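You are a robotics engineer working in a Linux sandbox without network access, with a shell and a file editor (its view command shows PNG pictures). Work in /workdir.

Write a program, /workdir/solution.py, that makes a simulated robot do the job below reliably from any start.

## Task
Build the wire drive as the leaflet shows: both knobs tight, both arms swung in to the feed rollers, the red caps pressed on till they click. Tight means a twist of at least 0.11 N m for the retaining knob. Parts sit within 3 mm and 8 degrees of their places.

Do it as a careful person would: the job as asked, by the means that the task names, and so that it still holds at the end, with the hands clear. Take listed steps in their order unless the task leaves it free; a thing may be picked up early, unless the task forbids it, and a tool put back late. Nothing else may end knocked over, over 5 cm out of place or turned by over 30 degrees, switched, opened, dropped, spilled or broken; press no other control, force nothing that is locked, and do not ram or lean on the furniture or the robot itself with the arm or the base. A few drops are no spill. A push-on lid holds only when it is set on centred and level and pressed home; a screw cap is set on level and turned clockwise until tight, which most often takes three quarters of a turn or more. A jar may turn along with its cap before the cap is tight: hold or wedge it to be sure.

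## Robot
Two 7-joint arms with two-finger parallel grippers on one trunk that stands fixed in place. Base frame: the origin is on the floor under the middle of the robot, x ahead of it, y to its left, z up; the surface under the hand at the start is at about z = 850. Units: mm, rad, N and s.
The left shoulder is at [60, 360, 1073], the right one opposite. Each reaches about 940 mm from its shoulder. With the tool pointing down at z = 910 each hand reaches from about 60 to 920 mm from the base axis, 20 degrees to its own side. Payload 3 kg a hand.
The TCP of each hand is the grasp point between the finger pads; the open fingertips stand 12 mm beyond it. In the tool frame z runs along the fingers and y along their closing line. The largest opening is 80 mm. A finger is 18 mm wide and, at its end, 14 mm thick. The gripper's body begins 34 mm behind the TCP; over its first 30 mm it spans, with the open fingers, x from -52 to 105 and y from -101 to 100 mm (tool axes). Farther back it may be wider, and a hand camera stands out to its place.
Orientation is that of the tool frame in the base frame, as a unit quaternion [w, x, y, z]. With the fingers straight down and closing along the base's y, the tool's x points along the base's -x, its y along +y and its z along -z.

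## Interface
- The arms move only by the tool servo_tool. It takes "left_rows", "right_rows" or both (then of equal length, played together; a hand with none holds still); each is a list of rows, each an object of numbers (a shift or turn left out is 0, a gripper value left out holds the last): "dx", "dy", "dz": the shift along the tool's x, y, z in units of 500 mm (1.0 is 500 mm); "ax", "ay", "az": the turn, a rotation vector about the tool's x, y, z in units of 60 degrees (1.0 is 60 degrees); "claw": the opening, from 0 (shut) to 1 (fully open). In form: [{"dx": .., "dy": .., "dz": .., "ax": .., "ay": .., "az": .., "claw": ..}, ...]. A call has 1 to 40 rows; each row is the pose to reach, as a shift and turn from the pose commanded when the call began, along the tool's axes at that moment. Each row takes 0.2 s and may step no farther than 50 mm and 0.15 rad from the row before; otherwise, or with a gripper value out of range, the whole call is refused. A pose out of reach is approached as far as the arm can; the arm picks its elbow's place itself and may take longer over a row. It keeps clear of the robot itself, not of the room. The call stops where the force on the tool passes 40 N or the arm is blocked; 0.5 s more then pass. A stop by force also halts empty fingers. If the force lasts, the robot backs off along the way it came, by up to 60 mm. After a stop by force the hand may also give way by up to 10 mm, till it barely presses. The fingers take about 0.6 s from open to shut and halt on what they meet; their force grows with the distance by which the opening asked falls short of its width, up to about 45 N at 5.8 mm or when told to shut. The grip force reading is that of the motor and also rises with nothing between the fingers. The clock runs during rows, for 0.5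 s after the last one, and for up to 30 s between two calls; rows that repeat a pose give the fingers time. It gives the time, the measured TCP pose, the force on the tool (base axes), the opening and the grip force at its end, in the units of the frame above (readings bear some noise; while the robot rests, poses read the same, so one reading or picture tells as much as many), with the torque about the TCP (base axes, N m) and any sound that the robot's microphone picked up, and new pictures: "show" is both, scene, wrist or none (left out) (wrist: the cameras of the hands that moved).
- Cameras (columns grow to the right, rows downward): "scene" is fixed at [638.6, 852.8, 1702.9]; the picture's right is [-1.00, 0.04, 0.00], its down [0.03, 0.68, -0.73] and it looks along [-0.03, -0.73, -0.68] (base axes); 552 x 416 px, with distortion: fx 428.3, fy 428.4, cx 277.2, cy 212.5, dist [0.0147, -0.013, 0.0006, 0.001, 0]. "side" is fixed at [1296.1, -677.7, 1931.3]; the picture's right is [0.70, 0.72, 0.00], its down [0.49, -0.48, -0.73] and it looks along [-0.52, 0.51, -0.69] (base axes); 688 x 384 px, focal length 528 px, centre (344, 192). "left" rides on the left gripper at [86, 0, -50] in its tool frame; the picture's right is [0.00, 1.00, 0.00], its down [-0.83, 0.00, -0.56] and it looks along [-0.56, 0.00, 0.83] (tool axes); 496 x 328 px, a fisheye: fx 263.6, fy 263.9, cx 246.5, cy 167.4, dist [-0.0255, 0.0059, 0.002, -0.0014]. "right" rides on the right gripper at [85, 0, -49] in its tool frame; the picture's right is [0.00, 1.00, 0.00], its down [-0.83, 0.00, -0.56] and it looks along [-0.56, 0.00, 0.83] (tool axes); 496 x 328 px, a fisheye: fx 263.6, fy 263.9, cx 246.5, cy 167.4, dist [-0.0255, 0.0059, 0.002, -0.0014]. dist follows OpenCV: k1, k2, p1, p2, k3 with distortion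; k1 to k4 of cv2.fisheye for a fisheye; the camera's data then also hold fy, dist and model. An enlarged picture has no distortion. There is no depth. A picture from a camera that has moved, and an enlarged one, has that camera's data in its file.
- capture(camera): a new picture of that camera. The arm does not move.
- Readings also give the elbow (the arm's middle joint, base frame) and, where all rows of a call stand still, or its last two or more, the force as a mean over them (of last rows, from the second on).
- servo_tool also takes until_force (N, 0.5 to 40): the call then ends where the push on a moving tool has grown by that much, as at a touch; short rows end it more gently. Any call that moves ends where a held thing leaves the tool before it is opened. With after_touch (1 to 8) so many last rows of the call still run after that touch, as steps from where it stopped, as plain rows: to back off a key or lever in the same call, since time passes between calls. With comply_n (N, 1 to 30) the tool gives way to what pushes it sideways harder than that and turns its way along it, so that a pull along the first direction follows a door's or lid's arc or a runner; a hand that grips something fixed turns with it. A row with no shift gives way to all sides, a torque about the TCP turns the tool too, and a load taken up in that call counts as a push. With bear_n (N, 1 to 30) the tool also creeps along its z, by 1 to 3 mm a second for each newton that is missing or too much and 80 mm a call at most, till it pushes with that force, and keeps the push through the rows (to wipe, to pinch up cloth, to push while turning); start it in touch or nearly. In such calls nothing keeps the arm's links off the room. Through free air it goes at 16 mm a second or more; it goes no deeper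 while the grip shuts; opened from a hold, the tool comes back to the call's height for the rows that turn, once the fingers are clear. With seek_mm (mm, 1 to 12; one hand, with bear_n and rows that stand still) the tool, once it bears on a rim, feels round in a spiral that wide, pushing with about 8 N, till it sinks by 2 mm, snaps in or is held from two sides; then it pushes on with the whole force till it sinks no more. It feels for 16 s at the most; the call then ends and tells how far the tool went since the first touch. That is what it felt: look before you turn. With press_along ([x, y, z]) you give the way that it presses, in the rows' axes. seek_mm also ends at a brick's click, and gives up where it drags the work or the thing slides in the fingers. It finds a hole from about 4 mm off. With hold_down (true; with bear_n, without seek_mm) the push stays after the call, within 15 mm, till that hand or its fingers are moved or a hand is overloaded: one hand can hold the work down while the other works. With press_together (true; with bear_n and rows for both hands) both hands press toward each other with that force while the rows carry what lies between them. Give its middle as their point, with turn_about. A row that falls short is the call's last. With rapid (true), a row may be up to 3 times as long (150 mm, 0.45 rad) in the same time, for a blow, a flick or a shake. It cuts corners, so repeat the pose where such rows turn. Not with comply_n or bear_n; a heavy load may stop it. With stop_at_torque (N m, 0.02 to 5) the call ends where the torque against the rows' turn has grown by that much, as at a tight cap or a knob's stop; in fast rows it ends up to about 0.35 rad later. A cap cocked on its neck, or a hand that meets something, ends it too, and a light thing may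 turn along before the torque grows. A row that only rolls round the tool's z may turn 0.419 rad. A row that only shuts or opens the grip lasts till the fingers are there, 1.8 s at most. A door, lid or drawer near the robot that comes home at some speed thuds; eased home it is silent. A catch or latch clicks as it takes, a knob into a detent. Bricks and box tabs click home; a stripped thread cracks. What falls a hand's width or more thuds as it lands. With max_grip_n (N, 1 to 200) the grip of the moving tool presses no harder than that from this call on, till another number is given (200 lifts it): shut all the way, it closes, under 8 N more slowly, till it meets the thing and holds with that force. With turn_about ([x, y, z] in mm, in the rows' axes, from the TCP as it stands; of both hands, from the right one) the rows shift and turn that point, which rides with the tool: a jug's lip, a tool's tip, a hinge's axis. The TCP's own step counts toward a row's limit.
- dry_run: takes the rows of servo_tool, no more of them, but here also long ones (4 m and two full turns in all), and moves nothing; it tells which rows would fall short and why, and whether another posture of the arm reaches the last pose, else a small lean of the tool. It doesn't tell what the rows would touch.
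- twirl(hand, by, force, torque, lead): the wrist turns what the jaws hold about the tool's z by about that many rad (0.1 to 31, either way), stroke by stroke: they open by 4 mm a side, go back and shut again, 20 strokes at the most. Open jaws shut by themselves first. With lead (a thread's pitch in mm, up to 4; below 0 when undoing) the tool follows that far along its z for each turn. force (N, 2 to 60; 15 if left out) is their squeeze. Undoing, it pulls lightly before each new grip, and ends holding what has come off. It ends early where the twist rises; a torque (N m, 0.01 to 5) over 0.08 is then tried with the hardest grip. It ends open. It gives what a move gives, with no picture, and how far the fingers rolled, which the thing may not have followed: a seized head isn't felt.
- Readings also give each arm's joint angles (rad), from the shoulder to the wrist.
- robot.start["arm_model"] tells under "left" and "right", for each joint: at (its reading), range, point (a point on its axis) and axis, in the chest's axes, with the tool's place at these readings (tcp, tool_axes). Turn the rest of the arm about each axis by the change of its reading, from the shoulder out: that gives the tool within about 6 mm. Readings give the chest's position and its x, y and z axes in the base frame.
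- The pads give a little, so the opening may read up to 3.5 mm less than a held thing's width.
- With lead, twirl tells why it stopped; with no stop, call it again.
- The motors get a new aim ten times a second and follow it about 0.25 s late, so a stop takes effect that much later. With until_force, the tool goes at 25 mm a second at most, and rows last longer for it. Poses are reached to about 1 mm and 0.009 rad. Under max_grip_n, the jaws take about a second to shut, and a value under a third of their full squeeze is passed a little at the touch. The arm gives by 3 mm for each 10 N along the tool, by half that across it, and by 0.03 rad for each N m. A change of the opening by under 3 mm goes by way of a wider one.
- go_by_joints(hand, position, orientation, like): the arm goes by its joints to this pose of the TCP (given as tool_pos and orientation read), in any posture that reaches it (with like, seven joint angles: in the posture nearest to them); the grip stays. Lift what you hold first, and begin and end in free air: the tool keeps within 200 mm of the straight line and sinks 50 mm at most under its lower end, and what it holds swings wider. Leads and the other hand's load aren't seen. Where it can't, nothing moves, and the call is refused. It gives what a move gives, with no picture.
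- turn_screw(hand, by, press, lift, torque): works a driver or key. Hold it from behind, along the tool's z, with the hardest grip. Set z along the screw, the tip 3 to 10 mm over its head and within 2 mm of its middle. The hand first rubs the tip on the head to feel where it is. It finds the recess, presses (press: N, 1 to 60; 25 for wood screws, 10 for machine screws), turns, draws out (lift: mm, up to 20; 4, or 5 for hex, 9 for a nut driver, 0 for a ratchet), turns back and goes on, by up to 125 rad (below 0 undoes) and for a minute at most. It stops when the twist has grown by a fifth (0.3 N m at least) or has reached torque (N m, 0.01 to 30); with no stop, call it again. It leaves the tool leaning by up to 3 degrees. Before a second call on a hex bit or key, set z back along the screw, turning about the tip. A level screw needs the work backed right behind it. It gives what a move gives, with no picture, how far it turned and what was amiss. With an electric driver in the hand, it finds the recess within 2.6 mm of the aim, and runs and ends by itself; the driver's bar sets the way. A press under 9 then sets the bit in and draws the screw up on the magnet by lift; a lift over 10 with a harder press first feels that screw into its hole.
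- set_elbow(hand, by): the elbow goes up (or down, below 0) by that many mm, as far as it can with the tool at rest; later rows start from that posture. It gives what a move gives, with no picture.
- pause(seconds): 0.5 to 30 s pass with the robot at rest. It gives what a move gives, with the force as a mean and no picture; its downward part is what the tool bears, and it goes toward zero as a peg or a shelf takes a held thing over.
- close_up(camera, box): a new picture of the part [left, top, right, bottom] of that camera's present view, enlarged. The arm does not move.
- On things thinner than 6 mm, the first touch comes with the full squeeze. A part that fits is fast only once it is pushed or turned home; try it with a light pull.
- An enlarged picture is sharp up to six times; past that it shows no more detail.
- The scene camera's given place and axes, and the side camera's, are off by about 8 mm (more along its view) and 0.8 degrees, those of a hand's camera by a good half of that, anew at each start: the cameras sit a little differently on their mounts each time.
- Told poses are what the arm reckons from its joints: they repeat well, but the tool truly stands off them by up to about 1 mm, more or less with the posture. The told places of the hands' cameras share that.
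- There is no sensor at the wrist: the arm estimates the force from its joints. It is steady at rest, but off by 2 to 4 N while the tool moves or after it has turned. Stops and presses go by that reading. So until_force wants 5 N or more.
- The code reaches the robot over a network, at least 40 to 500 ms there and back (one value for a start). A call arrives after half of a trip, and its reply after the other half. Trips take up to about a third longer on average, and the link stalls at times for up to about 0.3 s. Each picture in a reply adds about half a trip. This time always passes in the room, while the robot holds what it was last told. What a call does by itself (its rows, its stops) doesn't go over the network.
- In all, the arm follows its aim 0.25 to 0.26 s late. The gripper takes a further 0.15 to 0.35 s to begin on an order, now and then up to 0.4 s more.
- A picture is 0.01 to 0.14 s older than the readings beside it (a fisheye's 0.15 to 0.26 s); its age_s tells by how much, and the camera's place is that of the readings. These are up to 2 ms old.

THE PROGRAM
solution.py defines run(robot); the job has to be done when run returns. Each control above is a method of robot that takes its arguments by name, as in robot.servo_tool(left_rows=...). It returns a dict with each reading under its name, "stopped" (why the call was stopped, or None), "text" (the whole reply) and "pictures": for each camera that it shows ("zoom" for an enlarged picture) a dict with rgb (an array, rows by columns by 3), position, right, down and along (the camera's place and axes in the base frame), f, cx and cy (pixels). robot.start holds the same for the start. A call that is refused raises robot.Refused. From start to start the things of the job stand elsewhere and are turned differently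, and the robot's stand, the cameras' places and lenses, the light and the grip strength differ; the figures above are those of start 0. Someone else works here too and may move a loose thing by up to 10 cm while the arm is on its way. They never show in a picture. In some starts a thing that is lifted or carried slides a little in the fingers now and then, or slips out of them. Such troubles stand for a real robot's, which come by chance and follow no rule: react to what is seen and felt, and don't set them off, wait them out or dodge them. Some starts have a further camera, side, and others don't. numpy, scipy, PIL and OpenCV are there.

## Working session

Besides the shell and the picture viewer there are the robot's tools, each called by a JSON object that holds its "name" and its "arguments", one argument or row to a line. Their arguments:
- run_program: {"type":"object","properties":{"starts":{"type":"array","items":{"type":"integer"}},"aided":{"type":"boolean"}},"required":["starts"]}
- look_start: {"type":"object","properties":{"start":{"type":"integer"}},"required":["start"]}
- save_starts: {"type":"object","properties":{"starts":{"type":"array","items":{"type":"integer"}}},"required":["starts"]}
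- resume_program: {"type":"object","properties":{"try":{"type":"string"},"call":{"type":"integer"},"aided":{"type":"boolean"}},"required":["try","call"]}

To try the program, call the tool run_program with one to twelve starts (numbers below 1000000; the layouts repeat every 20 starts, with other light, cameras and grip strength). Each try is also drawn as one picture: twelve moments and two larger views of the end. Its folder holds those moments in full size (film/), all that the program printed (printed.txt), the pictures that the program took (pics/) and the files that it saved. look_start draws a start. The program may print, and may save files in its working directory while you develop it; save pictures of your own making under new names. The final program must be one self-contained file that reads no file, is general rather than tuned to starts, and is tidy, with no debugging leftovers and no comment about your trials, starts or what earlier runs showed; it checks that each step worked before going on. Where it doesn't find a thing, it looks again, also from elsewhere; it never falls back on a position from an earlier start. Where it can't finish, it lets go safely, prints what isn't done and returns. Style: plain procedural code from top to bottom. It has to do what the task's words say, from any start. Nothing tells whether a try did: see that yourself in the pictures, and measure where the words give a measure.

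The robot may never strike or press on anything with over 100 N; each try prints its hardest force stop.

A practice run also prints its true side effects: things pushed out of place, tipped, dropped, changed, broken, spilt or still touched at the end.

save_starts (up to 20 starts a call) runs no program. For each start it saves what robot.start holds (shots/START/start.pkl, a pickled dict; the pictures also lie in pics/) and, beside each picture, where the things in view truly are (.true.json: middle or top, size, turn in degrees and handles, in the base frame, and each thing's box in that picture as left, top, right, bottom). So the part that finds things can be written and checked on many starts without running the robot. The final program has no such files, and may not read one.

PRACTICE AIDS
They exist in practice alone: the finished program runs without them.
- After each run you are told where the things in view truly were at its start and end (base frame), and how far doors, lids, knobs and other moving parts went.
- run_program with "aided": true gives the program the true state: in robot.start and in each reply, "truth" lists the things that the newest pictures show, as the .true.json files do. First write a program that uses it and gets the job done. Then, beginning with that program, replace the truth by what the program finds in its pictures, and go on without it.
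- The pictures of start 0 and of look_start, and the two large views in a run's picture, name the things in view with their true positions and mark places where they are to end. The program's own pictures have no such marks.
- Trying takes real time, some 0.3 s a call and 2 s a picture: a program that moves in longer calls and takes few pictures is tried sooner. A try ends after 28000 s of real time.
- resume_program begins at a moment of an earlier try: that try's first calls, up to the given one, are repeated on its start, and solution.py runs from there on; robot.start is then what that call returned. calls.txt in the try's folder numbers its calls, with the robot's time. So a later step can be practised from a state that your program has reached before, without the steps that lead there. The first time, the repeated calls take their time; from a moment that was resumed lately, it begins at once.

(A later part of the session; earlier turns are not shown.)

{"name": "run_program", "arguments": {
  "starts": [145,148,157,160,163,164,171,173,176]
}}

```text
start 145: the program ran to its end; ended at 1615 s after 701 calls; force stops 0; side effects: none; picture: runs/031_start145/film.png
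truly, at the start (base frame, mm): middle wire guide middle [565.0, -53.0, 865.0], turned 110.0 degrees; inlet wire guide middle [684.0, 281.0, 881.0], turned 144.0 degrees; drive pinion middle [628.0, 193.0, 860.0], turned -117.0 degrees; gear wheel middle [539.0, 279.0, 867.0], turned -78.0 degrees; feed roller middle [643.0, -153.0, 856.0], turned -163.0 degrees; pressure arm middle [770.0, 335.0, 878.0], turned 119.0 degrees; gear wheel middle [564.0, 438.0, 855.0], turned -89.0 degrees; feed roller middle [634.0, -313.0, 872.0], turned -37.0 degrees; pressure arm middle [727.0, -339.0, 878.0], turned -10.0 degrees; retaining knob middle [504.0, -364.0, 859.0], turned 153.0 degrees; pivot cap middle [685.0, 196.0, 858.0], turned -167.0 degrees; retaining knob middle [736.0, -443.0, 859.0], turned 104.0 degrees; pivot cap middle [755.0, -145.0, 858.0], turned 57.0 degrees; gear board middle [675.0, 315.0, 858.0], turned -90.0 degrees; wire drive housing middle [675.0, 10.0, 890.0], turned -90.0 degrees; roller board middle [688.0, -299.0, 858.0], turned -91.0 degrees
truly, at the end (base frame, mm): middle wire guide middle [661.0, 17.0, 915.0], turned 90.0 degrees; inlet wire guide middle [662.0, 96.0, 915.0], turned -90.0 degrees; drive pinion middle [625.0, 17.0, 910.0], turned -70.0 degrees; gear wheel middle [642.0, 53.0, 905.0], turned -170.0 degrees; feed roller middle [642.0, 53.0, 916.0], turned -151.0 degrees; pressure arm middle [690.0, 73.0, 912.0], turned -118.0 degrees; gear wheel middle [642.0, -19.0, 905.0], turned -100.0 degrees; feed roller middle [642.0, -19.0, 916.0], turned -70.0 degrees; pressure arm middle [689.0, -39.0, 912.0], turned 118.0 degrees; retaining knob middle [642.0, 53.0, 931.0], turned -130.0 degrees; pivot cap middle [704.0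, 99.0, 931.0], turned -129.0 degrees; retaining knob middle [642.0, -19.0, 931.0], turned -131.0 degrees; pivot cap middle [703.0, -65.0, 931.0], turned 117.0 degrees; emergency stop knob middle [440.0, 633.0, 932.0], slid to 0.0 (shut 0.0, open 7.0); axis far button middle [385.0, 712.0, 910.0], slid to -0.0 (shut 0.0, open 4.0); axis home button middle [385.0, 762.0, 910.0], slid to -0.0 (shut 0.0, open 4.0)
truly, parts that move: emergency stop knob slides from 0 (shut) to 7 (open) mm: 0 at the start, 0 to 0 on the way, 0 at the end; axis far button slides from 0 (shut) to 4 (open) mm: -0 at the start, -0 to -0 on the way, -0 at the end; axis home button slides from 0 (shut) to 4 (open) mm: -0 at the start, -0 to -0 on the way, -0 at the end; axis carriage slides from 0 (shut) to 1300 (open) mm: 0 at the start, 0 to 0 on the way, 0 at the end
The wire drive is built.

start 148: the program ran to its end; ended at 1438 s after 743 calls; force stops 0; side effects: none; picture: runs/031_start148/film.png
truly, at the start (base frame, mm): middle wire guide middle [713.0, -112.0, 865.0], turned -21.0 degrees; inlet wire guide middle [588.0, 385.0, 881.0], turned -176.0 degrees; drive pinion middle [578.0, 230.0, 860.0], turned -59.0 degrees; gear wheel middle [650.0, 250.0, 868.0], turned -38.0 degrees; feed roller middle [643.0, -352.0, 867.0], turned 7.0 degrees; pressure arm middle [669.0, 371.0, 878.0], turned 61.0 degrees; gear wheel middle [720.0, 277.0, 871.0], turned 11.0 degrees; feed roller middle [577.0, -146.0, 872.0], turned 16.0 degrees; pressure arm middle [758.0, -210.0, 878.0], turned 167.0 degrees; retaining knob middle [535.0, -362.0, 864.0], turned 160.0 degrees; pivot cap middle [688.0, 483.0, 858.0], turned 115.0 degrees; retaining knob middle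 [722.0, -362.0, 859.0], turned 81.0 degrees; pivot cap middle [549.0, -295.0, 874.0], turned -21.0 degrees; wire drive housing middle [675.0, 60.0, 890.0], turned -90.0 degrees; gear board middle [703.0, 356.0, 858.0], turned -89.0 degrees; roller board middle [675.0, -245.0, 858.0], turned -90.0 degrees
truly, at the end (base frame, mm): middle wire guide middle [662.0, 67.0, 915.0], turned 90.0 degrees; inlet wire guide middle [662.0, 146.0, 915.0], turned -90.0 degrees; drive pinion middle [626.0, 67.0, 910.0], turned -37.0 degrees; gear wheel middle [643.0, 103.0, 905.0], turned -33.0 degrees; feed roller middle [642.0, 31.0, 916.0], turned 19.0 degrees; pressure arm middle [690.0, 123.0, 912.0], turned -118.0 degrees; gear wheel middle [643.0, 31.0, 905.0], turned -13.0 degrees; feed roller middle [643.0, 103.0, 916.0], turned 32.0 degrees; pressure arm middle [690.0, 11.0, 912.0], turned 117.0 degrees; retaining knob middle [643.0, 31.0, 931.0], turned -179.0 degrees; pivot cap middle [704.0, 149.0, 931.0], turned 139.0 degrees; retaining knob middle [643.0, 103.0, 931.0], turned 162.0 degrees; pivot cap middle [704.0, -15.0, 931.0], turned 0.0 degrees; emergency stop knob middle [440.0, 683.0, 932.0], slid to 0.0 (shut 0.0, open 7.0); axis far button middle [385.0, 762.0, 910.0], slid to -0.0 (shut 0.0, open 4.0); axis home button middle [385.0, 812.0, 910.0], slid to -0.0 (shut 0.0, open 4.0)
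truly, parts that move: emergency stop knob slides from 0 (shut) to 7 (open) mm: 0 at the start, 0 to 0 on the way, 0 at the end; axis far button slides from 0 (shut) to 4 (open) mm: -0 at the start, -0 to -0 on the way, -0 at the end; axis home button slides from 0 (shut) to 4 (open) mm: -0 at the start, -0 to -0 on the way, -0 at the end; axis carriage slides from 0 (shut) to 1300 (open) mm: 0 at the start, 0 to 0 on the way, 0 at the end
pinion: the pinion is no longer where it was
first cap: the right camera cannot get to [688. 483.]
The wire drive is built.

start 157: the program ran to its end; ended at 1197 s after 587 calls; force stops 0; side effects: none; picture: runs/031_start157/film.png
truly, at the start (base frame, mm): middle wire guide middle [556.0, -197.0, 881.0], turned -5.0 degrees; inlet wire guide middle [527.0, 302.0, 881.0], turned -4.0 degrees; drive pinion middle [448.0, 238.0, 876.0], turned -121.0 degrees; gear wheel middle [586.0, 405.0, 871.0], turned -32.0 degrees; feed roller middle [589.0, -345.0, 872.0], turned 38.0 degrees; pressure arm middle [656.0, 333.0, 878.0], turned 4.0 degrees; gear wheel middle [458.0, 167.0, 855.0], turned 94.0 degrees; feed roller middle [654.0, -173.0, 856.0], turned 1.0 degrees; pressure arm middle [486.0, -382.0, 878.0], turned -155.0 degrees; retaining knob middle [670.0, -276.0, 875.0], turned -135.0 degrees; pivot cap middle [617.0, 193.0, 858.0], turned 160.0 degrees; retaining knob middle [457.0, -24.0, 859.0], turned 75.0 degrees; pivot cap middle [614.0, -255.0, 874.0], turned -101.0 degrees; roller board middle [575.0, -295.0, 858.0], turned -90.0 degrees; wire drive housing middle [575.0, 10.0, 890.0], turned -90.0 degrees; gear board middle [575.0, 315.0, 858.0], turned -90.0 degrees
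truly, at the end (base frame, mm): middle wire guide middle [561.0, 17.0, 915.0], turned -90.0 degrees; inlet wire guide middle [561.0, 96.0, 915.0], turned -90.0 degrees; drive pinion middle [525.0, 17.0, 910.0], turned -94.0 degrees; gear wheel middle [543.0, -19.0, 905.0], turned -68.0 degrees; feed roller middle [542.0, -19.0, 916.0], turned 15.0 degrees; pressure arm middle [589.0, 73.0, 912.0], turned -118.0 degrees; gear wheel middle [542.0, 53.0, 905.0], turned 90.0 degrees; feed roller middle [542.0, 53.0, 916.0], turned 153.0 degrees; pressure arm middle [590.0, -39.0, 912.0], turned 118.0 degrees; retaining knob middle [542.0, -19.0, 931.0], turned -104.0 degrees; pivot cap middle [603.0, 99.0, 931.0], turned -170.0 degrees; retaining knob middle [542.0, 53.0, 931.0], turned 14.0 degrees; pivot cap middle [604.0, -65.0, 931.0], turned -89.0 degrees; emergency stop knob middle [340.0, 633.0, 932.0], slid to 0.0 (shut 0.0, open 7.0); axis far button middle [285.0, 712.0, 910.0], slid to -0.0 (shut 0.0, open 4.0); axis home button middle [285.0, 762.0, 910.0], slid to -0.0 (shut 0.0, open 4.0)
truly, parts that move: axis carriage slides from 0 (shut) to 1300 (open) mm: 0 at the start, 0 to 0 on the way, 0 at the end; emergency stop knob slides from 0 (shut) to 7 (open) mm: 0 at the start, 0 to 0 on the way, 0 at the end; axis far button slides from 0 (shut) to 4 (open) mm: -0 at the start, -0 to -0 on the way, -0 at the end; axis home button slides from 0 (shut) to 4 (open) mm: -0 at the start, -0 to -0 on the way, -0 at the end
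The wire drive is built.

start 160: the program ran to its end; ended at 1284 s after 615 calls; force stops 0; side effects: none; picture: runs/031_start160/film.png
truly, at the start (base frame, mm): middle wire guide middle [648.0, -311.0, 881.0], turned 83.0 degrees; inlet wire guide middle [422.0, 250.0, 865.0], turned 157.0 degrees; drive pinion middle [433.0, 137.0, 860.0], turned 95.0 degrees; gear wheel middle [477.0, 354.0, 871.0], turned 130.0 degrees; feed roller middle [435.0, 61.0, 856.0], turned 95.0 degrees; pressure arm middle [667.0, 326.0, 878.0], turned -78.0 degrees; gear wheel middle [576.0, 380.0, 871.0], turned 1.0 degrees; feed roller middle [526.0, -231.0, 872.0], turned 90.0 degrees; pressure arm middle [431.0, -98.0, 862.0], turned 49.0 degrees; retaining knob middle [607.0, -180.0, 859.0], turned 76.0 degrees; pivot cap middle [509.0, 222.0, 874.0], turned 52.0 degrees; retaining knob middle [625.0, -259.0, 875.0], turned -58.0 degrees; pivot cap middle [615.0, -140.0, 858.0], turned 93.0 degrees; gear board middle [575.0, 315.0, 858.0], turned -90.0 degrees; roller board middle [575.0, -295.0, 858.0], turned -90.0 degrees; wire drive housing middle [575.0, 10.0, 890.0], turned -90.0 degrees
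truly, at the end (base frame, mm): middle wire guide middle [562.0, 17.0, 915.0], turned 91.0 degrees; inlet wire guide middle [561.0, 96.0, 915.0], turned -90.0 degrees; drive pinion middle [525.0, 17.0, 910.0], turned 135.0 degrees; gear wheel middle [542.0, 52.0, 905.0], turned 99.0 degrees; feed roller middle [542.0, 53.0, 916.0], turned 33.0 degrees; pressure arm middle [589.0, 73.0, 912.0], turned -118.0 degrees; gear wheel middle [543.0, -19.0, 905.0], turned -40.0 degrees; feed roller middle [543.0, -20.0, 916.0], turned 50.0 degrees; pressure arm middle [590.0, -39.0, 912.0], turned 118.0 degrees; retaining knob middle [542.0, 53.0, 931.0], turned 167.0 degrees; pivot cap middle [603.0, 99.0, 931.0], turned 65.0 degrees; retaining knob middle [543.0, -19.0, 931.0], turned -78.0 degrees; pivot cap middle [604.0, -65.0, 931.0], turned 162.0 degrees; emergency stop knob middle [340.0, 633.0, 932.0], slid to 0.0 (shut 0.0, open 7.0); axis far button middle [285.0, 712.0, 910.0], slid to -0.0 (shut 0.0, open 4.0); axis home button middle [285.0, 762.0, 910.0], slid to -0.0 (shut 0.0, open 4.0)
truly, parts that move: axis carriage slides from 0 (shut) to 1300 (open) mm: 0 at the start, 0 to 0 on the way, 0 at the end; emergency stop knob slides from 0 (shut) to 7 (open) mm: 0 at the start, 0 to 0 on the way, 0 at the end; axis far button slides from 0 (shut) to 4 (open) mm: -0 at the start, -0 to -0 on the way, -0 at the end; axis home button slides from 0 (shut) to 4 (open) mm: -0 at the start, -0 to -0 on the way, -0 at the end
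second cap: the cap is no longer where it was
The wire drive is built.

start 163: the program ran to its end; ended at 1824 s after 749 calls; force stops 0; side effects: none; picture: runs/031_start163/film.png
truly, at the start (base frame, mm): middle wire guide middle [491.0, -142.0, 865.0], turned -76.0 degrees; inlet wire guide middle [508.0, 161.0, 865.0], turned 56.0 degrees; drive pinion middle [700.0, 351.0, 876.0], turned -76.0 degrees; gear wheel middle [607.0, 192.0, 855.0], turned -149.0 degrees; feed roller middle [550.0, -306.0, 872.0], turned -41.0 degrees; pressure arm middle [609.0, 449.0, 871.0], turned -74.0 degrees; gear wheel middle [712.0, 242.0, 871.0], turned 166.0 degrees; feed roller middle [606.0, -375.0, 872.0], turned -173.0 degrees; pressure arm middle [708.0, -262.0, 878.0], turned -93.0 degrees; retaining knob middle [711.0, -153.0, 859.0], turned -142.0 degrees; pivot cap middle [467.0, 189.0, 858.0], turned -131.0 degrees; retaining knob middle [545.0, -432.0, 859.0], turned -3.0 degrees; pivot cap middle [569.0, -257.0, 874.0], turned 83.0 degrees; roller board middle [620.0, -298.0, 858.0], turned -93.0 degrees; gear board middle [628.0, 323.0, 858.0], turned -89.0 degrees; steel test strip middle [580.0, -540.0, 853.0], turned -87.0 degrees
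truly, at the end (base frame, mm): middle wire guide middle [612.0, 17.0, 915.0], turned 92.0 degrees; inlet wire guide middle [612.0, 96.0, 915.0], turned -90.0 degrees; drive pinion middle [575.0, 17.0, 910.0], turned -60.0 degrees; gear wheel middle [593.0, 53.0, 905.0], turned -146.0 degrees; feed roller middle [593.0, 53.0, 916.0], turned 77.0 degrees; pressure arm middle [640.0, 73.0, 912.0], turned -117.0 degrees; gear wheel middle [593.0, -19.0, 905.0], turned 135.0 degrees; feed roller middle [593.0, -19.0, 916.0], turned 162.0 degrees; pressure arm middle [640.0, -39.0, 912.0], turned 118.0 degrees; retaining knob middle [593.0, 53.0, 931.0], turned -141.0 degrees; pivot cap middle [654.0, 99.0, 931.0], turned 161.0 degrees; retaining knob middle [593.0, -19.0, 931.0], turned 155.0 degrees; pivot cap middle [653.0, -65.0, 931.0], turned 95.0 degrees; emergency stop knob middle [390.0, 633.0, 932.0], slid to 0.0 (shut 0.0, open 7.0); steel test strip middle [580.0, -540.0, 853.0], turned -87.0 degrees
truly, parts that move: emergency stop knob slides from 0 (shut) to 7 (open) mm: 0 at the start, 0 to 0 on the way, 0 at the end; axis carriage slides from 0 (shut) to 1300 (open) mm: 0 at the start, 0 to 0 on the way, 0 at the end
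inlet guide: the fingers met something on their way to the inlet guide
inlet guide: the fingers met something on their way to the inlet guide
The wire drive is built.

start 164: the program ran to its end; ended at 1293 s after 627 calls; force stops 0; side effects: none; picture: runs/031_start164/film.png
truly, at the start (base frame, mm): middle wire guide middle [479.0, -108.0, 865.0], turned -156.0 degrees; inlet wire guide middle [562.0, 461.0, 881.0], turned 148.0 degrees; drive pinion middle [521.0, 265.0, 876.0], turned -162.0 degrees; gear wheel middle [614.0, 297.0, 871.0], turned 169.0 degrees; feed roller middle [594.0, -367.0, 856.0], turned -130.0 degrees; pressure arm middle [645.0, 412.0, 878.0], turned -67.0 degrees; gear wheel middle [489.0, 482.0, 863.0], turned -173.0 degrees; feed roller middle [572.0, -236.0, 872.0], turned 98.0 degrees; pressure arm middle [444.0, -276.0, 875.0], turned -178.0 degrees; retaining knob middle [438.0, -192.0, 862.0], turned 29.0 degrees; pivot cap middle [460.0, 196.0, 858.0], turned 40.0 degrees; retaining knob middle [658.0, -110.0, 859.0], turned -106.0 degrees; pivot cap middle [658.0, -279.0, 874.0], turned 166.0 degrees; roller board middle [583.0, -245.0, 858.0], turned -89.0 degrees; gear board middle [608.0, 368.0, 858.0], turned -87.0 degrees; wire drive housing middle [575.0, 60.0, 890.0], turned -90.0 degrees
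truly, at the end (base frame, mm): middle wire guide middle [561.0, 66.0, 915.0], turned 90.0 degrees; inlet wire guide middle [561.0, 145.0, 915.0], turned -90.0 degrees; drive pinion middle [526.0, 67.0, 910.0], turned -137.0 degrees; gear wheel middle [542.0, 103.0, 905.0], turned 135.0 degrees; feed roller middle [543.0, 30.0, 916.0], turned -112.0 degrees; pressure arm middle [590.0, 122.0, 912.0], turned -118.0 degrees; gear wheel middle [542.0, 30.0, 905.0], turned 178.0 degrees; feed roller middle [542.0, 102.0, 916.0], turned -163.0 degrees; pressure arm middle [590.0, 11.0, 912.0], turned 117.0 degrees; retaining knob middle [542.0, 31.0, 931.0], turned -127.0 degrees; pivot cap middle [603.0, 148.0, 931.0], turned 13.0 degrees; retaining knob middle [542.0, 103.0, 931.0], turned -31.0 degrees; pivot cap middle [603.0, -16.0, 931.0], turned -163.0 degrees; emergency stop knob middle [340.0, 683.0, 932.0], slid to 0.0 (shut 0.0, open 7.0); axis far button middle [285.0, 762.0, 910.0], slid to -0.0 (shut 0.0, open 4.0); axis home button middle [285.0, 812.0, 910.0], slid to -0.0 (shut 0.0, open 4.0)
truly, parts that move: emergency stop knob slides from 0 (shut) to 7 (open) mm: 0 at the start, 0 to 0 on the way, 0 at the end; axis far button slides from 0 (shut) to 4 (open) mm: -0 at the start, -0 to -0 on the way, -0 at the end; axis home button slides from 0 (shut) to 4 (open) mm: -0 at the start, -0 to -0 on the way, -0 at the end; axis carriage slides from 0 (shut) to 1300 (open) mm: 0 at the start, 0 to 0 on the way, 0 at the end
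The wire drive is built.

start 171: the program ran to its end; ended at 1560 s after 713 calls; force stops 0; side effects: none; picture: runs/031_start171/film.png
truly, at the start (base frame, mm): middle wire guide middle [772.0, -531.0, 858.0], turned 146.0 degrees; inlet wire guide middle [655.0, 84.0, 863.0], turned 167.0 degrees; drive pinion middle [610.0, 94.0, 860.0], turned 126.0 degrees; gear wheel middle [700.0, 339.0, 855.0], turned 39.0 degrees; feed roller middle [553.0, -381.0, 872.0], turned -174.0 degrees; pressure arm middle [670.0, 188.0, 878.0], turned -174.0 degrees; gear wheel middle [555.0, 15.0, 855.0], turned 83.0 degrees; feed roller middle [705.0, -458.0, 872.0], turned 80.0 degrees; pressure arm middle [736.0, -276.0, 870.0], turned 24.0 degrees; retaining knob middle [544.0, -223.0, 859.0], turned 12.0 degrees; pivot cap middle [671.0, 239.0, 874.0], turned 119.0 degrees; retaining knob middle [520.0, -472.0, 864.0], turned 95.0 degrees; pivot cap middle [664.0, -343.0, 874.0], turned -72.0 degrees; gear board middle [681.0, 217.0, 858.0], turned -93.0 degrees; wire drive housing middle [675.0, -90.0, 890.0], turned -90.0 degrees; roller board middle [675.0, -395.0, 858.0], turned -90.0 degrees
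truly, at the end (base frame, mm): middle wire guide middle [661.0, -83.0, 915.0], turned 91.0 degrees; inlet wire guide middle [661.0, -4.0, 915.0], turned -90.0 degrees; drive pinion middle [625.0, -83.0, 910.0], turned 34.0 degrees; gear wheel middle [643.0, -119.0, 905.0], turned 39.0 degrees; feed roller middle [642.0, -47.0, 916.0], turned 167.0 degrees; pressure arm middle [689.0, -27.0, 912.0], turned -118.0 degrees; gear wheel middle [643.0, -47.0, 905.0], turned 7.0 degrees; feed roller middle [642.0, -119.0, 916.0], turned 90.0 degrees; pressure arm middle [690.0, -139.0, 912.0], turned 119.0 degrees; retaining knob middle [642.0, -47.0, 931.0], turned 25.0 degrees; pivot cap middle [703.0, -1.0, 931.0], turned 126.0 degrees; retaining knob middle [643.0, -119.0, 931.0], turned 11.0 degrees; pivot cap middle [704.0, -165.0, 931.0], turned -55.0 degrees; emergency stop knob middle [440.0, 534.0, 932.0], slid to 0.0 (shut 0.0, open 7.0)
truly, parts that move: emergency stop knob slides from 0 (shut) to 7 (open) mm: 0 at the start, 0 to 0 on the way, 0 at the end; axis carriage slides from 0 (shut) to 1300 (open) mm: 0 at the start, 0 to 0 on the way, 0 at the end
second roller: stopped in row 7 (right hand): the held thing left the tool; the commanded pose is now the measured one
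The wire drive is built.

start 173: the program ran to its end; ended at 1716 s after 859 calls; force stops 0; side effects: none; picture: runs/031_start173/film.png
truly, at the start (base frame, mm): middle wire guide middle [659.0, -232.0, 881.0], turned 58.0 degrees; inlet wire guide middle [570.0, 243.0, 881.0], turned -154.0 degrees; drive pinion middle [483.0, 110.0, 860.0], turned -107.0 degrees; gear wheel middle [669.0, 212.0, 867.0], turned -125.0 degrees; feed roller middle [647.0, -334.0, 872.0], turned -15.0 degrees; pressure arm middle [665.0, 388.0, 878.0], turned 48.0 degrees; gear wheel middle [586.0, 311.0, 871.0], turned -161.0 degrees; feed roller middle [600.0, -151.0, 856.0], turned -5.0 degrees; pressure arm middle [720.0, -423.0, 871.0], turned 125.0 degrees; retaining knob middle [484.0, -65.0, 859.0], turned 6.0 degrees; pivot cap middle [479.0, 412.0, 860.0], turned 174.0 degrees; retaining knob middle [657.0, -446.0, 859.0], turned -80.0 degrees; pivot cap middle [654.0, -148.0, 858.0], turned 116.0 degrees; gear board middle [598.0, 309.0, 858.0], turned -81.0 degrees; wire drive housing middle [625.0, 10.0, 890.0], turned -90.0 degrees; roller board middle [625.0, -295.0, 858.0], turned -90.0 degrees
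truly, at the end (base frame, mm): middle wire guide middle [612.0, 17.0, 915.0], turned 90.0 degrees; inlet wire guide middle [612.0, 96.0, 915.0], turned -90.0 degrees; drive pinion middle [576.0, 17.0, 910.0], turned -63.0 degrees; gear wheel middle [593.0, 53.0, 905.0], turned 67.0 degrees; feed roller middle [592.0, -19.0, 916.0], turned -45.0 degrees; pressure arm middle [640.0, 73.0, 912.0], turned -118.0 degrees; gear wheel middle [593.0, -19.0, 905.0], turned 173.0 degrees; feed roller middle [593.0, 53.0, 916.0], turned 138.0 degrees; pressure arm middle [640.0, -39.0, 912.0], turned 119.0 degrees; retaining knob middle [593.0, 53.0, 931.0], turned 27.0 degrees; pivot cap middle [654.0, 99.0, 931.0], turned -94.0 degrees; retaining knob middle [593.0, -19.0, 931.0], turned -109.0 degrees; pivot cap middle [654.0, -65.0, 931.0], turned 9.0 degrees; emergency stop knob middle [390.0, 634.0, 932.0], slid to 0.0 (shut 0.0, open 7.0); axis far button middle [335.0, 712.0, 910.0], slid to -0.0 (shut 0.0, open 4.0); axis home button middle [335.0, 762.0, 910.0], slid to -0.0 (shut 0.0, open 4.0)
truly, parts that move: emergency stop knob slides from 0 (shut) to 7 (open) mm: 0 at the start, 0 to 0 on the way, 0 at the end; axis carriage slides from 0 (shut) to 1300 (open) mm: 0 at the start, 0 to 0 on the way, 0 at the end; axis far button slides from 0 (shut) to 4 (open) mm: -0 at the start, -0 to -0 on the way, -0 at the end; axis home button slides from 0 (shut) to 4 (open) mm: -0 at the start, -0 to -0 on the way, -0 at the end
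inlet guide: stopped in row 5 (left hand): the held thing left the tool; the commanded pose is now the measured one
first gear: stopped in row 2 (left hand): the held thing left the tool; the commanded pose is now the measured one
first arm: stopped in row 11 (right hand): the held thing left the tool; the commanded pose is now the measured one
first arm: stopped in row 10 (left hand): the held thing left the tool; the commanded pose is now the measured one
The wire drive is built.

start 176: the program ran to its end; ended at 1551 s after 676 calls; force stops 0; side effects: none; picture: runs/031_start176/film.png
truly, at the start (base frame, mm): middle wire guide middle [443.0, -11.0, 865.0], turned 5.0 degrees; inlet wire guide middle [584.0, 442.0, 863.0], turned -1.0 degrees; drive pinion middle [635.0, 345.0, 876.0], turned -76.0 degrees; gear wheel middle [541.0, 350.0, 871.0], turned 73.0 degrees; feed roller middle [454.0, -222.0, 872.0], turned 55.0 degrees; pressure arm middle [644.0, 255.0, 878.0], turned -108.0 degrees; gear wheel middle [552.0, 220.0, 871.0], turned -95.0 degrees; feed roller middle [516.0, -157.0, 864.0], turned -168.0 degrees; pressure arm middle [561.0, -256.0, 878.0], turned -110.0 degrees; retaining knob middle [454.0, -83.0, 859.0], turned -176.0 degrees; pivot cap middle [400.0, 260.0, 858.0], turned 109.0 degrees; retaining knob middle [505.0, -360.0, 875.0], turned -24.0 degrees; pivot cap middle [564.0, -413.0, 858.0], turned 100.0 degrees; roller board middle [569.0, -281.0, 858.0], turned -95.0 degrees; wire drive housing middle [575.0, 10.0, 890.0], turned -90.0 degrees; gear board middle [572.0, 316.0, 858.0], turned -89.0 degrees
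truly, at the end (base frame, mm): middle wire guide middle [562.0, 16.0, 915.0], turned -90.0 degrees; inlet wire guide middle [562.0, 95.0, 915.0], turned -90.0 degrees; drive pinion middle [526.0, 17.0, 910.0], turned -60.0 degrees; gear wheel middle [543.0, -20.0, 905.0], turned 44.0 degrees; feed roller middle [543.0, -19.0, 916.0], turned 11.0 degrees; pressure arm middle [590.0, 72.0, 912.0], turned -117.0 degrees; gear wheel middle [543.0, 52.0, 905.0], turned -114.0 degrees; feed roller middle [543.0, 52.0, 916.0], turned 16.0 degrees; pressure arm middle [590.0, -39.0, 912.0], turned 118.0 degrees; retaining knob middle [543.0, -19.0, 931.0], turned -177.0 degrees; pivot cap middle [604.0, 99.0, 931.0], turned -60.0 degrees; retaining knob middle [543.0, 53.0, 931.0], turned 8.0 degrees; pivot cap middle [604.0, -65.0, 931.0], turned 145.0 degrees; emergency stop knob middle [340.0, 633.0, 932.0], slid to 0.0 (shut 0.0, open 7.0); axis far button middle [285.0, 712.0, 910.0], slid to -0.0 (shut 0.0, open 4.0); axis home button middle [285.0, 762.0, 910.0], slid to -0.0 (shut 0.0, open 4.0)
truly, parts that move: emergency stop knob slides from 0 (shut) to 7 (open) mm: 0 at the start, 0 to 0 on the way, 0 at the end; axis far button slides from 0 (shut) to 4 (open) mm: -0 at the start, -0 to -0 on the way, -0 at the end; axis home button slides from 0 (shut) to 4 (open) mm: -0 at the start, -0 to -0 on the way, -0 at the end; axis carriage slides from 0 (shut) to 1300 (open) mm: 0 at the start, 0 to 0 on the way, 0 at the end
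first roller: stopped in row 7 (right hand): the held thing left the tool; the commanded pose is now the measured one
The wire drive is built.
```

```bash
cd /workdir && ls && wc -l solution.py src/* && ls runs | tail -20
```

```text
bak
dev
m.png
m1.png
m2.png
pics
runs
shots
solution.py
src
start0
  2173 solution.py
    15 src/00_head.py
    78 src/10_math.py
   142 src/20_shapes.py
   180 src/30_things.py
   158 src/40_fit.py
    68 src/45_scan.py
   207 src/50_robot.py
   158 src/55_room.py
   112 src/60_calibrate.py
   324 src/65_find.py
   220 src/70_plan.py
   122 src/75_handle.py
   167 src/80_install.py
    89 src/90_run.py
  4213 total
029_start138
029_start139
030_start141
030_start145
030_start146
030_start148
030_start149
030_start150
030_start152
030_start154
030_start155
031_start145
031_start148
031_start157
031_start160
031_start163
031_start164
031_start171
031_start173
031_start176
```

```bash
cd /workdir && cat src/00_head.py src/50_robot.py src/55_room.py
```

```text
"""Builds the wire drive of the leaflet.

The hand cameras are calibrated on the housing. Each part is then found by its edges, picked up, turned the right
way up if need be, measured in the fingers, put on its pins and checked. Lengths are in mm, angles in degrees.
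"""
import contextlib
import itertools

import cv2
import numpy as np
from scipy import ndimage
from scipy.optimize import least_squares
from scipy.spatial.transform import Rotation


# ---------------------------------------------------------------- the robot

DOWN = np.diag([-1.0, 1.0, -1.0])
SIDE = {'left': 1, 'right': -1}
OTHER = {'left': 'right', 'right': 'left'}
bot = {}


class Trouble(Exception):
    """A step did not work out; the caller may look again and retry."""


FAULTS = Trouble, ValueError, cv2.error  # the last two come of fitting a picture that shows nothing of use


def connect(robot):
    bot.update(robot=robot, reading=robot.start, lens={}, mount={}, heard='')
    for hand in SIDE:
        lens = bot['lens'][hand] = robot.start['pictures'][hand]
        axes = Rotation.from_matrix(np.array([lens['right'], lens['down'], lens['along']], float).T).as_matrix()
        bot['mount'][hand] = inv(tool(hand)) @ frame(lens['position'], axes)


def call(name, **arguments):
    """Works one of the robot's controls, and keeps its readings and what it heard."""
    try:
        reply = getattr(bot['robot'], name)(**arguments)
    except bot['robot'].Refused as refusal:
        raise Trouble(f'{name} was refused: {refusal}')
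    if 'left_tool_pos' in reply:
        bot['reading'] = reply
    bot['heard'] += ' '.join(line for line in reply['text'].splitlines() if line.startswith('heard'))
    return reply


def tool(hand):
    w, x, y, z = bot['reading'][hand + '_orientation']
    return frame(bot['reading'][hand + '_tool_pos'], Rotation.from_quat([x, y, z, w]).as_matrix())


def gap(hand):
    return bot['reading'][hand + '_finger_gap']


def joints(hand):
    return np.array(bot['reading'][hand + '_joint angles'])


def shoulder(hand):
    return np.add(bot['reading']['chest position'], bot['robot'].start['arm_model'][hand]['point'][0])


def forward(hand, angles):
    """The tool's pose at these joint angles, and each joint's axis and place."""
    model = bot['robot'].start['arm_model'][hand]
    R, t = np.eye(3), np.array(bot['reading']['chest position'], float)
    axes, places = [], []
    for axis, point, turn in zip(np.array(model['axis']), np.array(model['point']), angles - model['at']):
        axes.append(R @ axis)
        places.append(R @ point + t)
        R = R @ rot(axis * turn)
        t = places[-1] - R @ point
    return frame(R @ model['tcp'] + t, R @ np.array(model['tool_axes']).T), np.array(axes), np.array(places)


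def solve(hand, goal):
    """Joint angles with the elbow up that put the tool at goal with room to spare, or None."""
    low, high = np.array(bot['robot'].start['arm_model'][hand]['range']).T
    low, high = low + [0.1, 0.1, 0.1, 0.5, 0.1, 0.15, 0.12], high - 0.12
    if norm(goal[:3, 3] - 207 * goal[:3, 2] - shoulder(hand)) > 810:
        return None
    angles = np.array([0, 0, 0, 1.8, 0, 1.3, 0.0])
    for step in range(30):
        T, axes, places = forward(hand, angles)
        if step < 3:
            level = goal[:3, 0] @ swing(T[:3, 2], goal[:3, 2]) @ T[:3, :2]
            angles[6] += np.arctan2(level[1], level[0]) * np.sign(axes[6] @ T[:3, 2])
            T, axes, places = forward(hand, angles)
        miss = np.r_[goal[:3, 3] - T[:3, 3], 300 * cv2.Rodrigues(goal[:3, :3] @ T[:3, :3].T)[0].ravel()]
        if norm(miss) < 1.5:
            middle = (low[6] + high[6]) / 2
            angles[6] = middle + wrap(angles[6] - middle, 2 * np.pi)
            return angles if low[6] < angles[6] < high[6] else None
        J = np.vstack([np.cross(axes, T[:3, 3] - places).T, 300 * axes.T]) * [1, 1, 0.5, 1, 1, 1, 1]
        change = J.T @ np.linalg.solve(J @ J.T + 400 * np.eye(6), miss * min(1, 250 / norm(miss)))
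        angles += change * [1, 1, 0.5, 1, 1, 1, 1]
        angles[:6] = np.clip(angles[:6], low[:6], high[:6])
    return None


def split_turn(hand, goal):
    """The lean (a rotation vector) and the roll about the tool (rad) that lead to goal within the wrist's range."""
    now = tool(hand)[:3, :3]
    lean = swing(now[:, 2], goal[:3, 2])
    level = goal[:3, 0] @ lean @ now[:, :2]
    roll = np.arctan2(level[1], level[0])
    angles = solve(hand, goal) if abs(roll) > 0.8 else None
    if angles is not None:
        wanted = (angles[6] - joints(hand)[6]) * np.sign(forward(hand, angles)[1][6] @ goal[:3, 2])
        roll = wanted + wrap(roll - wanted, 2 * np.pi)
    return rotvec(lean), roll


def path(hand, goal, speed):
    """Poses, one for each row, on a straight line to goal; speed is in mm a second."""
    start = tool(hand)
    lean, roll = split_turn(hand, goal)
    shift = goal[:3, 3] - start[:3, 3]
    count = int(np.ceil(max(norm(shift) / (0.2 * speed), np.hypot(norm(lean), roll) / min(0.135, speed / 500), 1)))
    steps = np.ones(count) if count < 2 else np.r_[0.5, np.ones(count - 1), 0.45, 0.15]
    return [frame(start[:3, 3] + s * shift, rot(s * lean) @ start[:3, :3] @ rot([0, 0, s * roll]))
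            for s in np.cumsum(steps) / steps.sum()]


def play(hand, poses, opening=None, **options):
    """Takes the tool through poses, in as many calls as that needs; ends at a stop."""
    per_call = 22 if len(poses) > 26 else 26
    for first in range(0, len(poses), per_call):
        back, rows = inv(tool(hand)), []
        for pose in poses[first:first + per_call]:
            step = back @ pose
            numbers = np.r_[step[:3, 3] / 500, rotvec(step[:3, :3]) / np.radians(60)]
            rows.append(dict(zip(('dx', 'dy', 'dz', 'ax', 'ay', 'az'), map(float, numbers))))
            if opening is not None:
                rows[-1]['claw'] = float(np.clip(opening / 80, 0, 1))
        reply = call('servo_tool', **{hand + '_rows': rows}, **options)
        if reply['stopped']:
            break
    return reply


def make_for(hand, goal, speed=220, opening=None):
    """A straight move through free air, with time at its end to come to rest; tells whether the arm got that far."""
    for _ in range(2):
        reply = play(hand, path(hand, goal, speed) + [goal], opening)
        if reply['stopped']:
            raise Trouble(reply['stopped'])
        miss = inv(goal) @ tool(hand)
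        if norm(miss[:3, 3]) < 4 and norm(rotvec(miss[:3, :3])) < 0.04:
            return True
    return False


def go(hand, goal, speed=220, opening=None):
    if not make_for(hand, goal, speed, opening):
        raise Trouble(f'the {hand} hand fell short of {np.round(goal[:3, 3])}')


def settle(hand, goal, speed=60):
    """A short move that is corrected until the tool reads as wanted."""
    for _ in range(3):
        go(hand, goal, speed)
        if norm(tool(hand)[:3, 3] - goal[:3, 3]) < 0.25:
            break


def feel(hand, goal, push, speed=18):
    """A slow straight move that ends at a touch; tells whether it did."""
    return bool(play(hand, path(hand, goal, speed), until_force=push)['stopped'])


def grip(hand, opening, rows=2):
    play(hand, [tool(hand)] * rows, opening)


def camera(hand):
    return tool(hand) @ bot['mount'][hand]


def aimed(hand, point, away, yaw, tilt, above=5.0):
    """The tool's pose, turned by yaw and tilted by tilt, whose camera has point that far away and so many degrees
    above the middle of its picture. With a tilt of 34 the camera looks straight down."""
    axes = rz(yaw) @ ry(tilt) @ DOWN
    mount = bot['mount'][hand]
    ray = axes @ mount[:3, :3] @ rx(above)[:, 2]
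    return frame(np.asarray(point, float) - away * ray - axes @ mount[:3, 3], axes)


def zoom(hand, point, radius):
    """An enlarged picture of a ball of that radius (mm) about a point."""
    lens = bot['lens'][hand]
    v = apply(inv(camera(hand)), point)
    off = np.arctan2(np.hypot(v[0], v[1]), v[2])
    bent = off * (1 + np.polyval(list(lens['dist'])[::-1] + [0], off ** 2))
    middle = lens['f'] * bent * unit(v[:2]) + [lens['cx'], lens['cy']]
    half = max(lens['f'] * np.arctan(radius / norm(v)), 20)
    size = np.array(lens['rgb'].shape[1::-1])
    corners = np.r_[np.clip(middle - half, 0, size - 30), np.clip(middle + half, 30, size)]
    picture = call('close_up', camera=hand, box=[int(round(c)) for c in corners])['pictures']['zoom']
    return dict(rgb=np.asarray(picture['rgb']), tool=tool(hand), cam=camera(hand), f=picture['f'],
                mid=np.array([picture['cx'], picture['cy']]) - 0.5, screens=moved(finger_solids(gap(hand)), tool(hand)),
                point=np.array(point, float), radius=radius)


def mosaic(hand, point, radius):
    """The same, twice as fine: blended from four enlarged pictures."""
    cam, size = camera(hand), 1000
    v = apply(inv(cam), point)
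    f = size / 2 * v[2] / radius
    mid, rgb = size / 2 - f * v[:2] / v[2], 0
    for i, j in itertools.product((-1, 1), (-1, 1)):
        piece = zoom(hand, apply(cam, v + radius / 2 * np.array([i, j, 0])), 0.56 * radius)
        into = np.c_[f / piece['f'] * np.eye(2), mid - f / piece['f'] * piece['mid']]
        columns, rows = (np.clip(0.5 + side * (np.arange(size) - size / 2) / 40, 0, 1) for side in (i, j))
        share = np.outer(rows, columns).astype(np.float32)[..., None]
        rgb = rgb + share * cv2.warpAffine(piece['rgb'], into, (size, size), borderMode=cv2.BORDER_REPLICATE)
    return dict(piece, rgb=rgb.astype(np.uint8), f=f, mid=mid, point=np.array(point, float), radius=radius)
# ---------------------------------------------------------------- the hand's shape and the room around it

TIP = 12.0
NOMINAL_TABLE = 850.0
world = {}


def start_afresh():
    world.update(housing=None,  # its pose now
                 bench=None,  # its pose as first found, by which the working area is laid out
                 boards=[], loose=[], fitted=[], held=None,
                 placed={},  # for each site that a part was brought to, that part's pose on the housing
                 fast=set(),  # the pins whose knob is tight or whose cap has clicked
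                 failed=[])  # poses of a hand that did not work out


def finger_solids(opening):
    solids = []
    for T in (frame([0, opening / 2, 0]), frame([0, -opening / 2, 0], rz(180))):
        solids += [box([-9, 0, -6], [9, 14.5, TIP], T), box([-10, 9, -16], [10, 21, -6], T),
                   box([-10.5, 11, -34], [10.5, 26.5, -16], T)]
    return solids


def skin(lo, hi, step):
    """Points all over the faces of a box."""
    ticks = [np.linspace(a, b, int(np.ceil((b - a) / step)) + 1) for a, b in zip(lo, hi)]
    grid = np.stack(np.meshgrid(*ticks), -1).reshape(-1, 3)
    return grid[((grid == lo) | (grid == hi)).any(1)]


FINGER = np.vstack([skin([-9, 0, -6], [9, 14.5, TIP], 3.7), skin([-10, 9, -15], [10, 20.5, -11], 5),
                    skin([-10.5, 12, -32], [10.5, 26.5, -22], 5.3)])
BODY = np.vstack([skin([-22, -101, -50], [22, 101, -34], 12), skin([-31, -102, -100], [31, 102, -75], 35),
                  skin([-52, -18, -77], [-29, 18, -41], 12), skin([-45, -45, -200], [45, 45, -107], 45),
                  apply(frame([89, 0, -64], ry(-34)), skin([-13, -13, -13], [13, 13, 13], 13)),
                  [[65, 0, -70], [45, 0, -80]]])


def finger_points(opening):
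    one = FINGER + [0, opening / 2, 0]
    return np.vstack([one, one * [1, -1, 1]])


def table_level():
    return NOMINAL_TABLE if world['housing'] is None else world['housing'][2, 3] - PLATE_HEIGHT


def solids_of(part):
    return moved(SHAPES[part['kind']]['solids'], part['T'])


def middle_of(part):
    return apply(part['T'], SHAPES[part['kind']]['middle'])


def seat_of(site):
    return world['housing'] @ site['seat']


def move_housing(T):
    for part in world['fitted']:
        part['T'] = T @ inv(world['housing']) @ part['T']
    world['housing'] = T


def tackle():
    """The table and what stands round the working area, as blocks: from x, to x, from y, to y, height."""
    table = [(-900, 900, -1500, 1500, 0)]
    fixture = [(200, 900, -202, 80, 16), (222, 900, -25, 70, 45), (238, 900, -175, -75, 110)]
    leaflet = [(385, 900, -40, 450, 270)]
    torch = [(180, 275, -1500, -492, 55), (135, 900, -1500, -575, 60), (90, 900, -1500, -690, 90)]
    linear_axis = [(-43, 27, 483, 1500, 15), (280, 900, 480, 1500, 15), (-90, 900, 563, 1500, 105),
                   (150, 900, 550, 1500, 250)]
    controls = [(-900, -172, 557, 1500, 115), (-172, -90, 660, 1500, 115)]
    on_table = frame([*world['bench'][:2, 3], table_level()], world['bench'][:3, :3])
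    return [box([x0, y0, -99], [x1, y1, height], on_table)
            for x0, x1, y0, y1, height in table + fixture + leaflet + torch + linear_axis + controls]


def obstacles(without=None):
    """All that the hand must keep off: the tackle, the housing, the boards and the parts."""
    solids = tackle() + moved(HOUSING['solids'], world['housing'])
    for T in world['boards']:
        solids += moved(BOARD['solids'], T)
    for part in world['loose'] + world['fitted']:
        if part is not without:
            solids += solids_of(part)
    return solids


def can_take(hand, T):
    """Whether the arm can put the tool at a pose with its wrist and forearm clear of everything."""
    angles = solve(hand, T)
    if angles is None or world['bench'] is None:
        return angles is not None
    _, axes, places = forward(hand, angles)
    forearm = np.linspace(places[3], places[4], 7)
    wrist = np.vstack([forearm[4:] + 70 * axes[5], places[4] + 85 * axes[5], apply(T, [[0, 0, -190], [0, 0, -255]])])
    spine = np.vstack([forearm, wrist])
    return distance(obstacles() if spine[:, 2].min() < table_level() + 170 else tackle(), spine).min() > 70


def near(solids, point, reach):
    return [solid for solid in solids if distance([solid], np.array([point]))[0] < reach]


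def room_for(T, opening, solids):
    """How much room (mm) the hand has at a pose; its body asks for 4 mm more than its fingers do."""
    return min(distance(solids, apply(T, finger_points(opening))).min(), distance(solids, apply(T, BODY)).min() - 4)


def backed(T, by):
    """The pose T drawn back along the tool."""
    return T @ frame([0, 0, -by])


def raised(hand, T, height):
    """The pose T, at least that high over the table, and drawn toward the shoulder if the arm asks for that."""
    T = shifted(T, [0, 0, max(table_level() + height - T[2, 3], 0)])
    inward = unit((shoulder(hand) - T[:3, 3]) * [1, 1, 0])
    nearer = (shifted(T, by * inward) for by in range(0, 130, 20))
    return next((pose for pose in nearer if solve(hand, pose) is not None), T)


def unwind(hand, goal):
    """Goes by the joints to high above goal, into the posture that the plans reckon with."""
    make_for(hand, raised(hand, tool(hand), 290), 120)
    goal = raised(hand, goal, 290)
    angles = solve(hand, goal)
    if angles is not None:
        x, y, z, w = Rotation.from_matrix(goal[:3, :3]).as_quat().tolist()
        reply = call('go_by_joints', hand=hand, position=goal[:3, 3].tolist(), orientation=[w, x, y, z],
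                     like=angles.tolist())
        if reply['stopped']:
            raise Trouble(reply['stopped'])


def travel(hand, goal, opening=None):
    """Goes up, across above everything on the table, and down to goal."""
    start = tool(hand)
    if norm(goal[:2, 3] - start[:2, 3]) > 8 or norm(rotvec(goal[:3, :3] @ start[:3, :3].T)) > 0.15:
        droop = max(-(BODY @ T[2, :3]).min() for T in [start] + path(hand, goal, 400))
        up, across = (raised(hand, T, 135 + max(droop + 10, 0)) for T in (start, goal))
        there = (up[2, 3] < start[2, 3] + 3 or make_for(hand, up, 120)) and make_for(hand, across, opening=opening)
        angles = solve(hand, across)
        if not there or angles is not None and np.abs(joints(hand) - angles).max() > 1:
            unwind(hand, goal)
        elif norm(across[:3, 3] - goal[:3, 3]) < 0.1:
            return
    go(hand, goal, opening=opening)


def park(hand):
    """Takes a hand out of the other's way."""
    home = frame([350, 560 * SIDE[hand], 1220], DOWN)
    if norm(tool(hand)[:3, 3] - home[:3, 3]) > 20:
        travel(hand, home)
```

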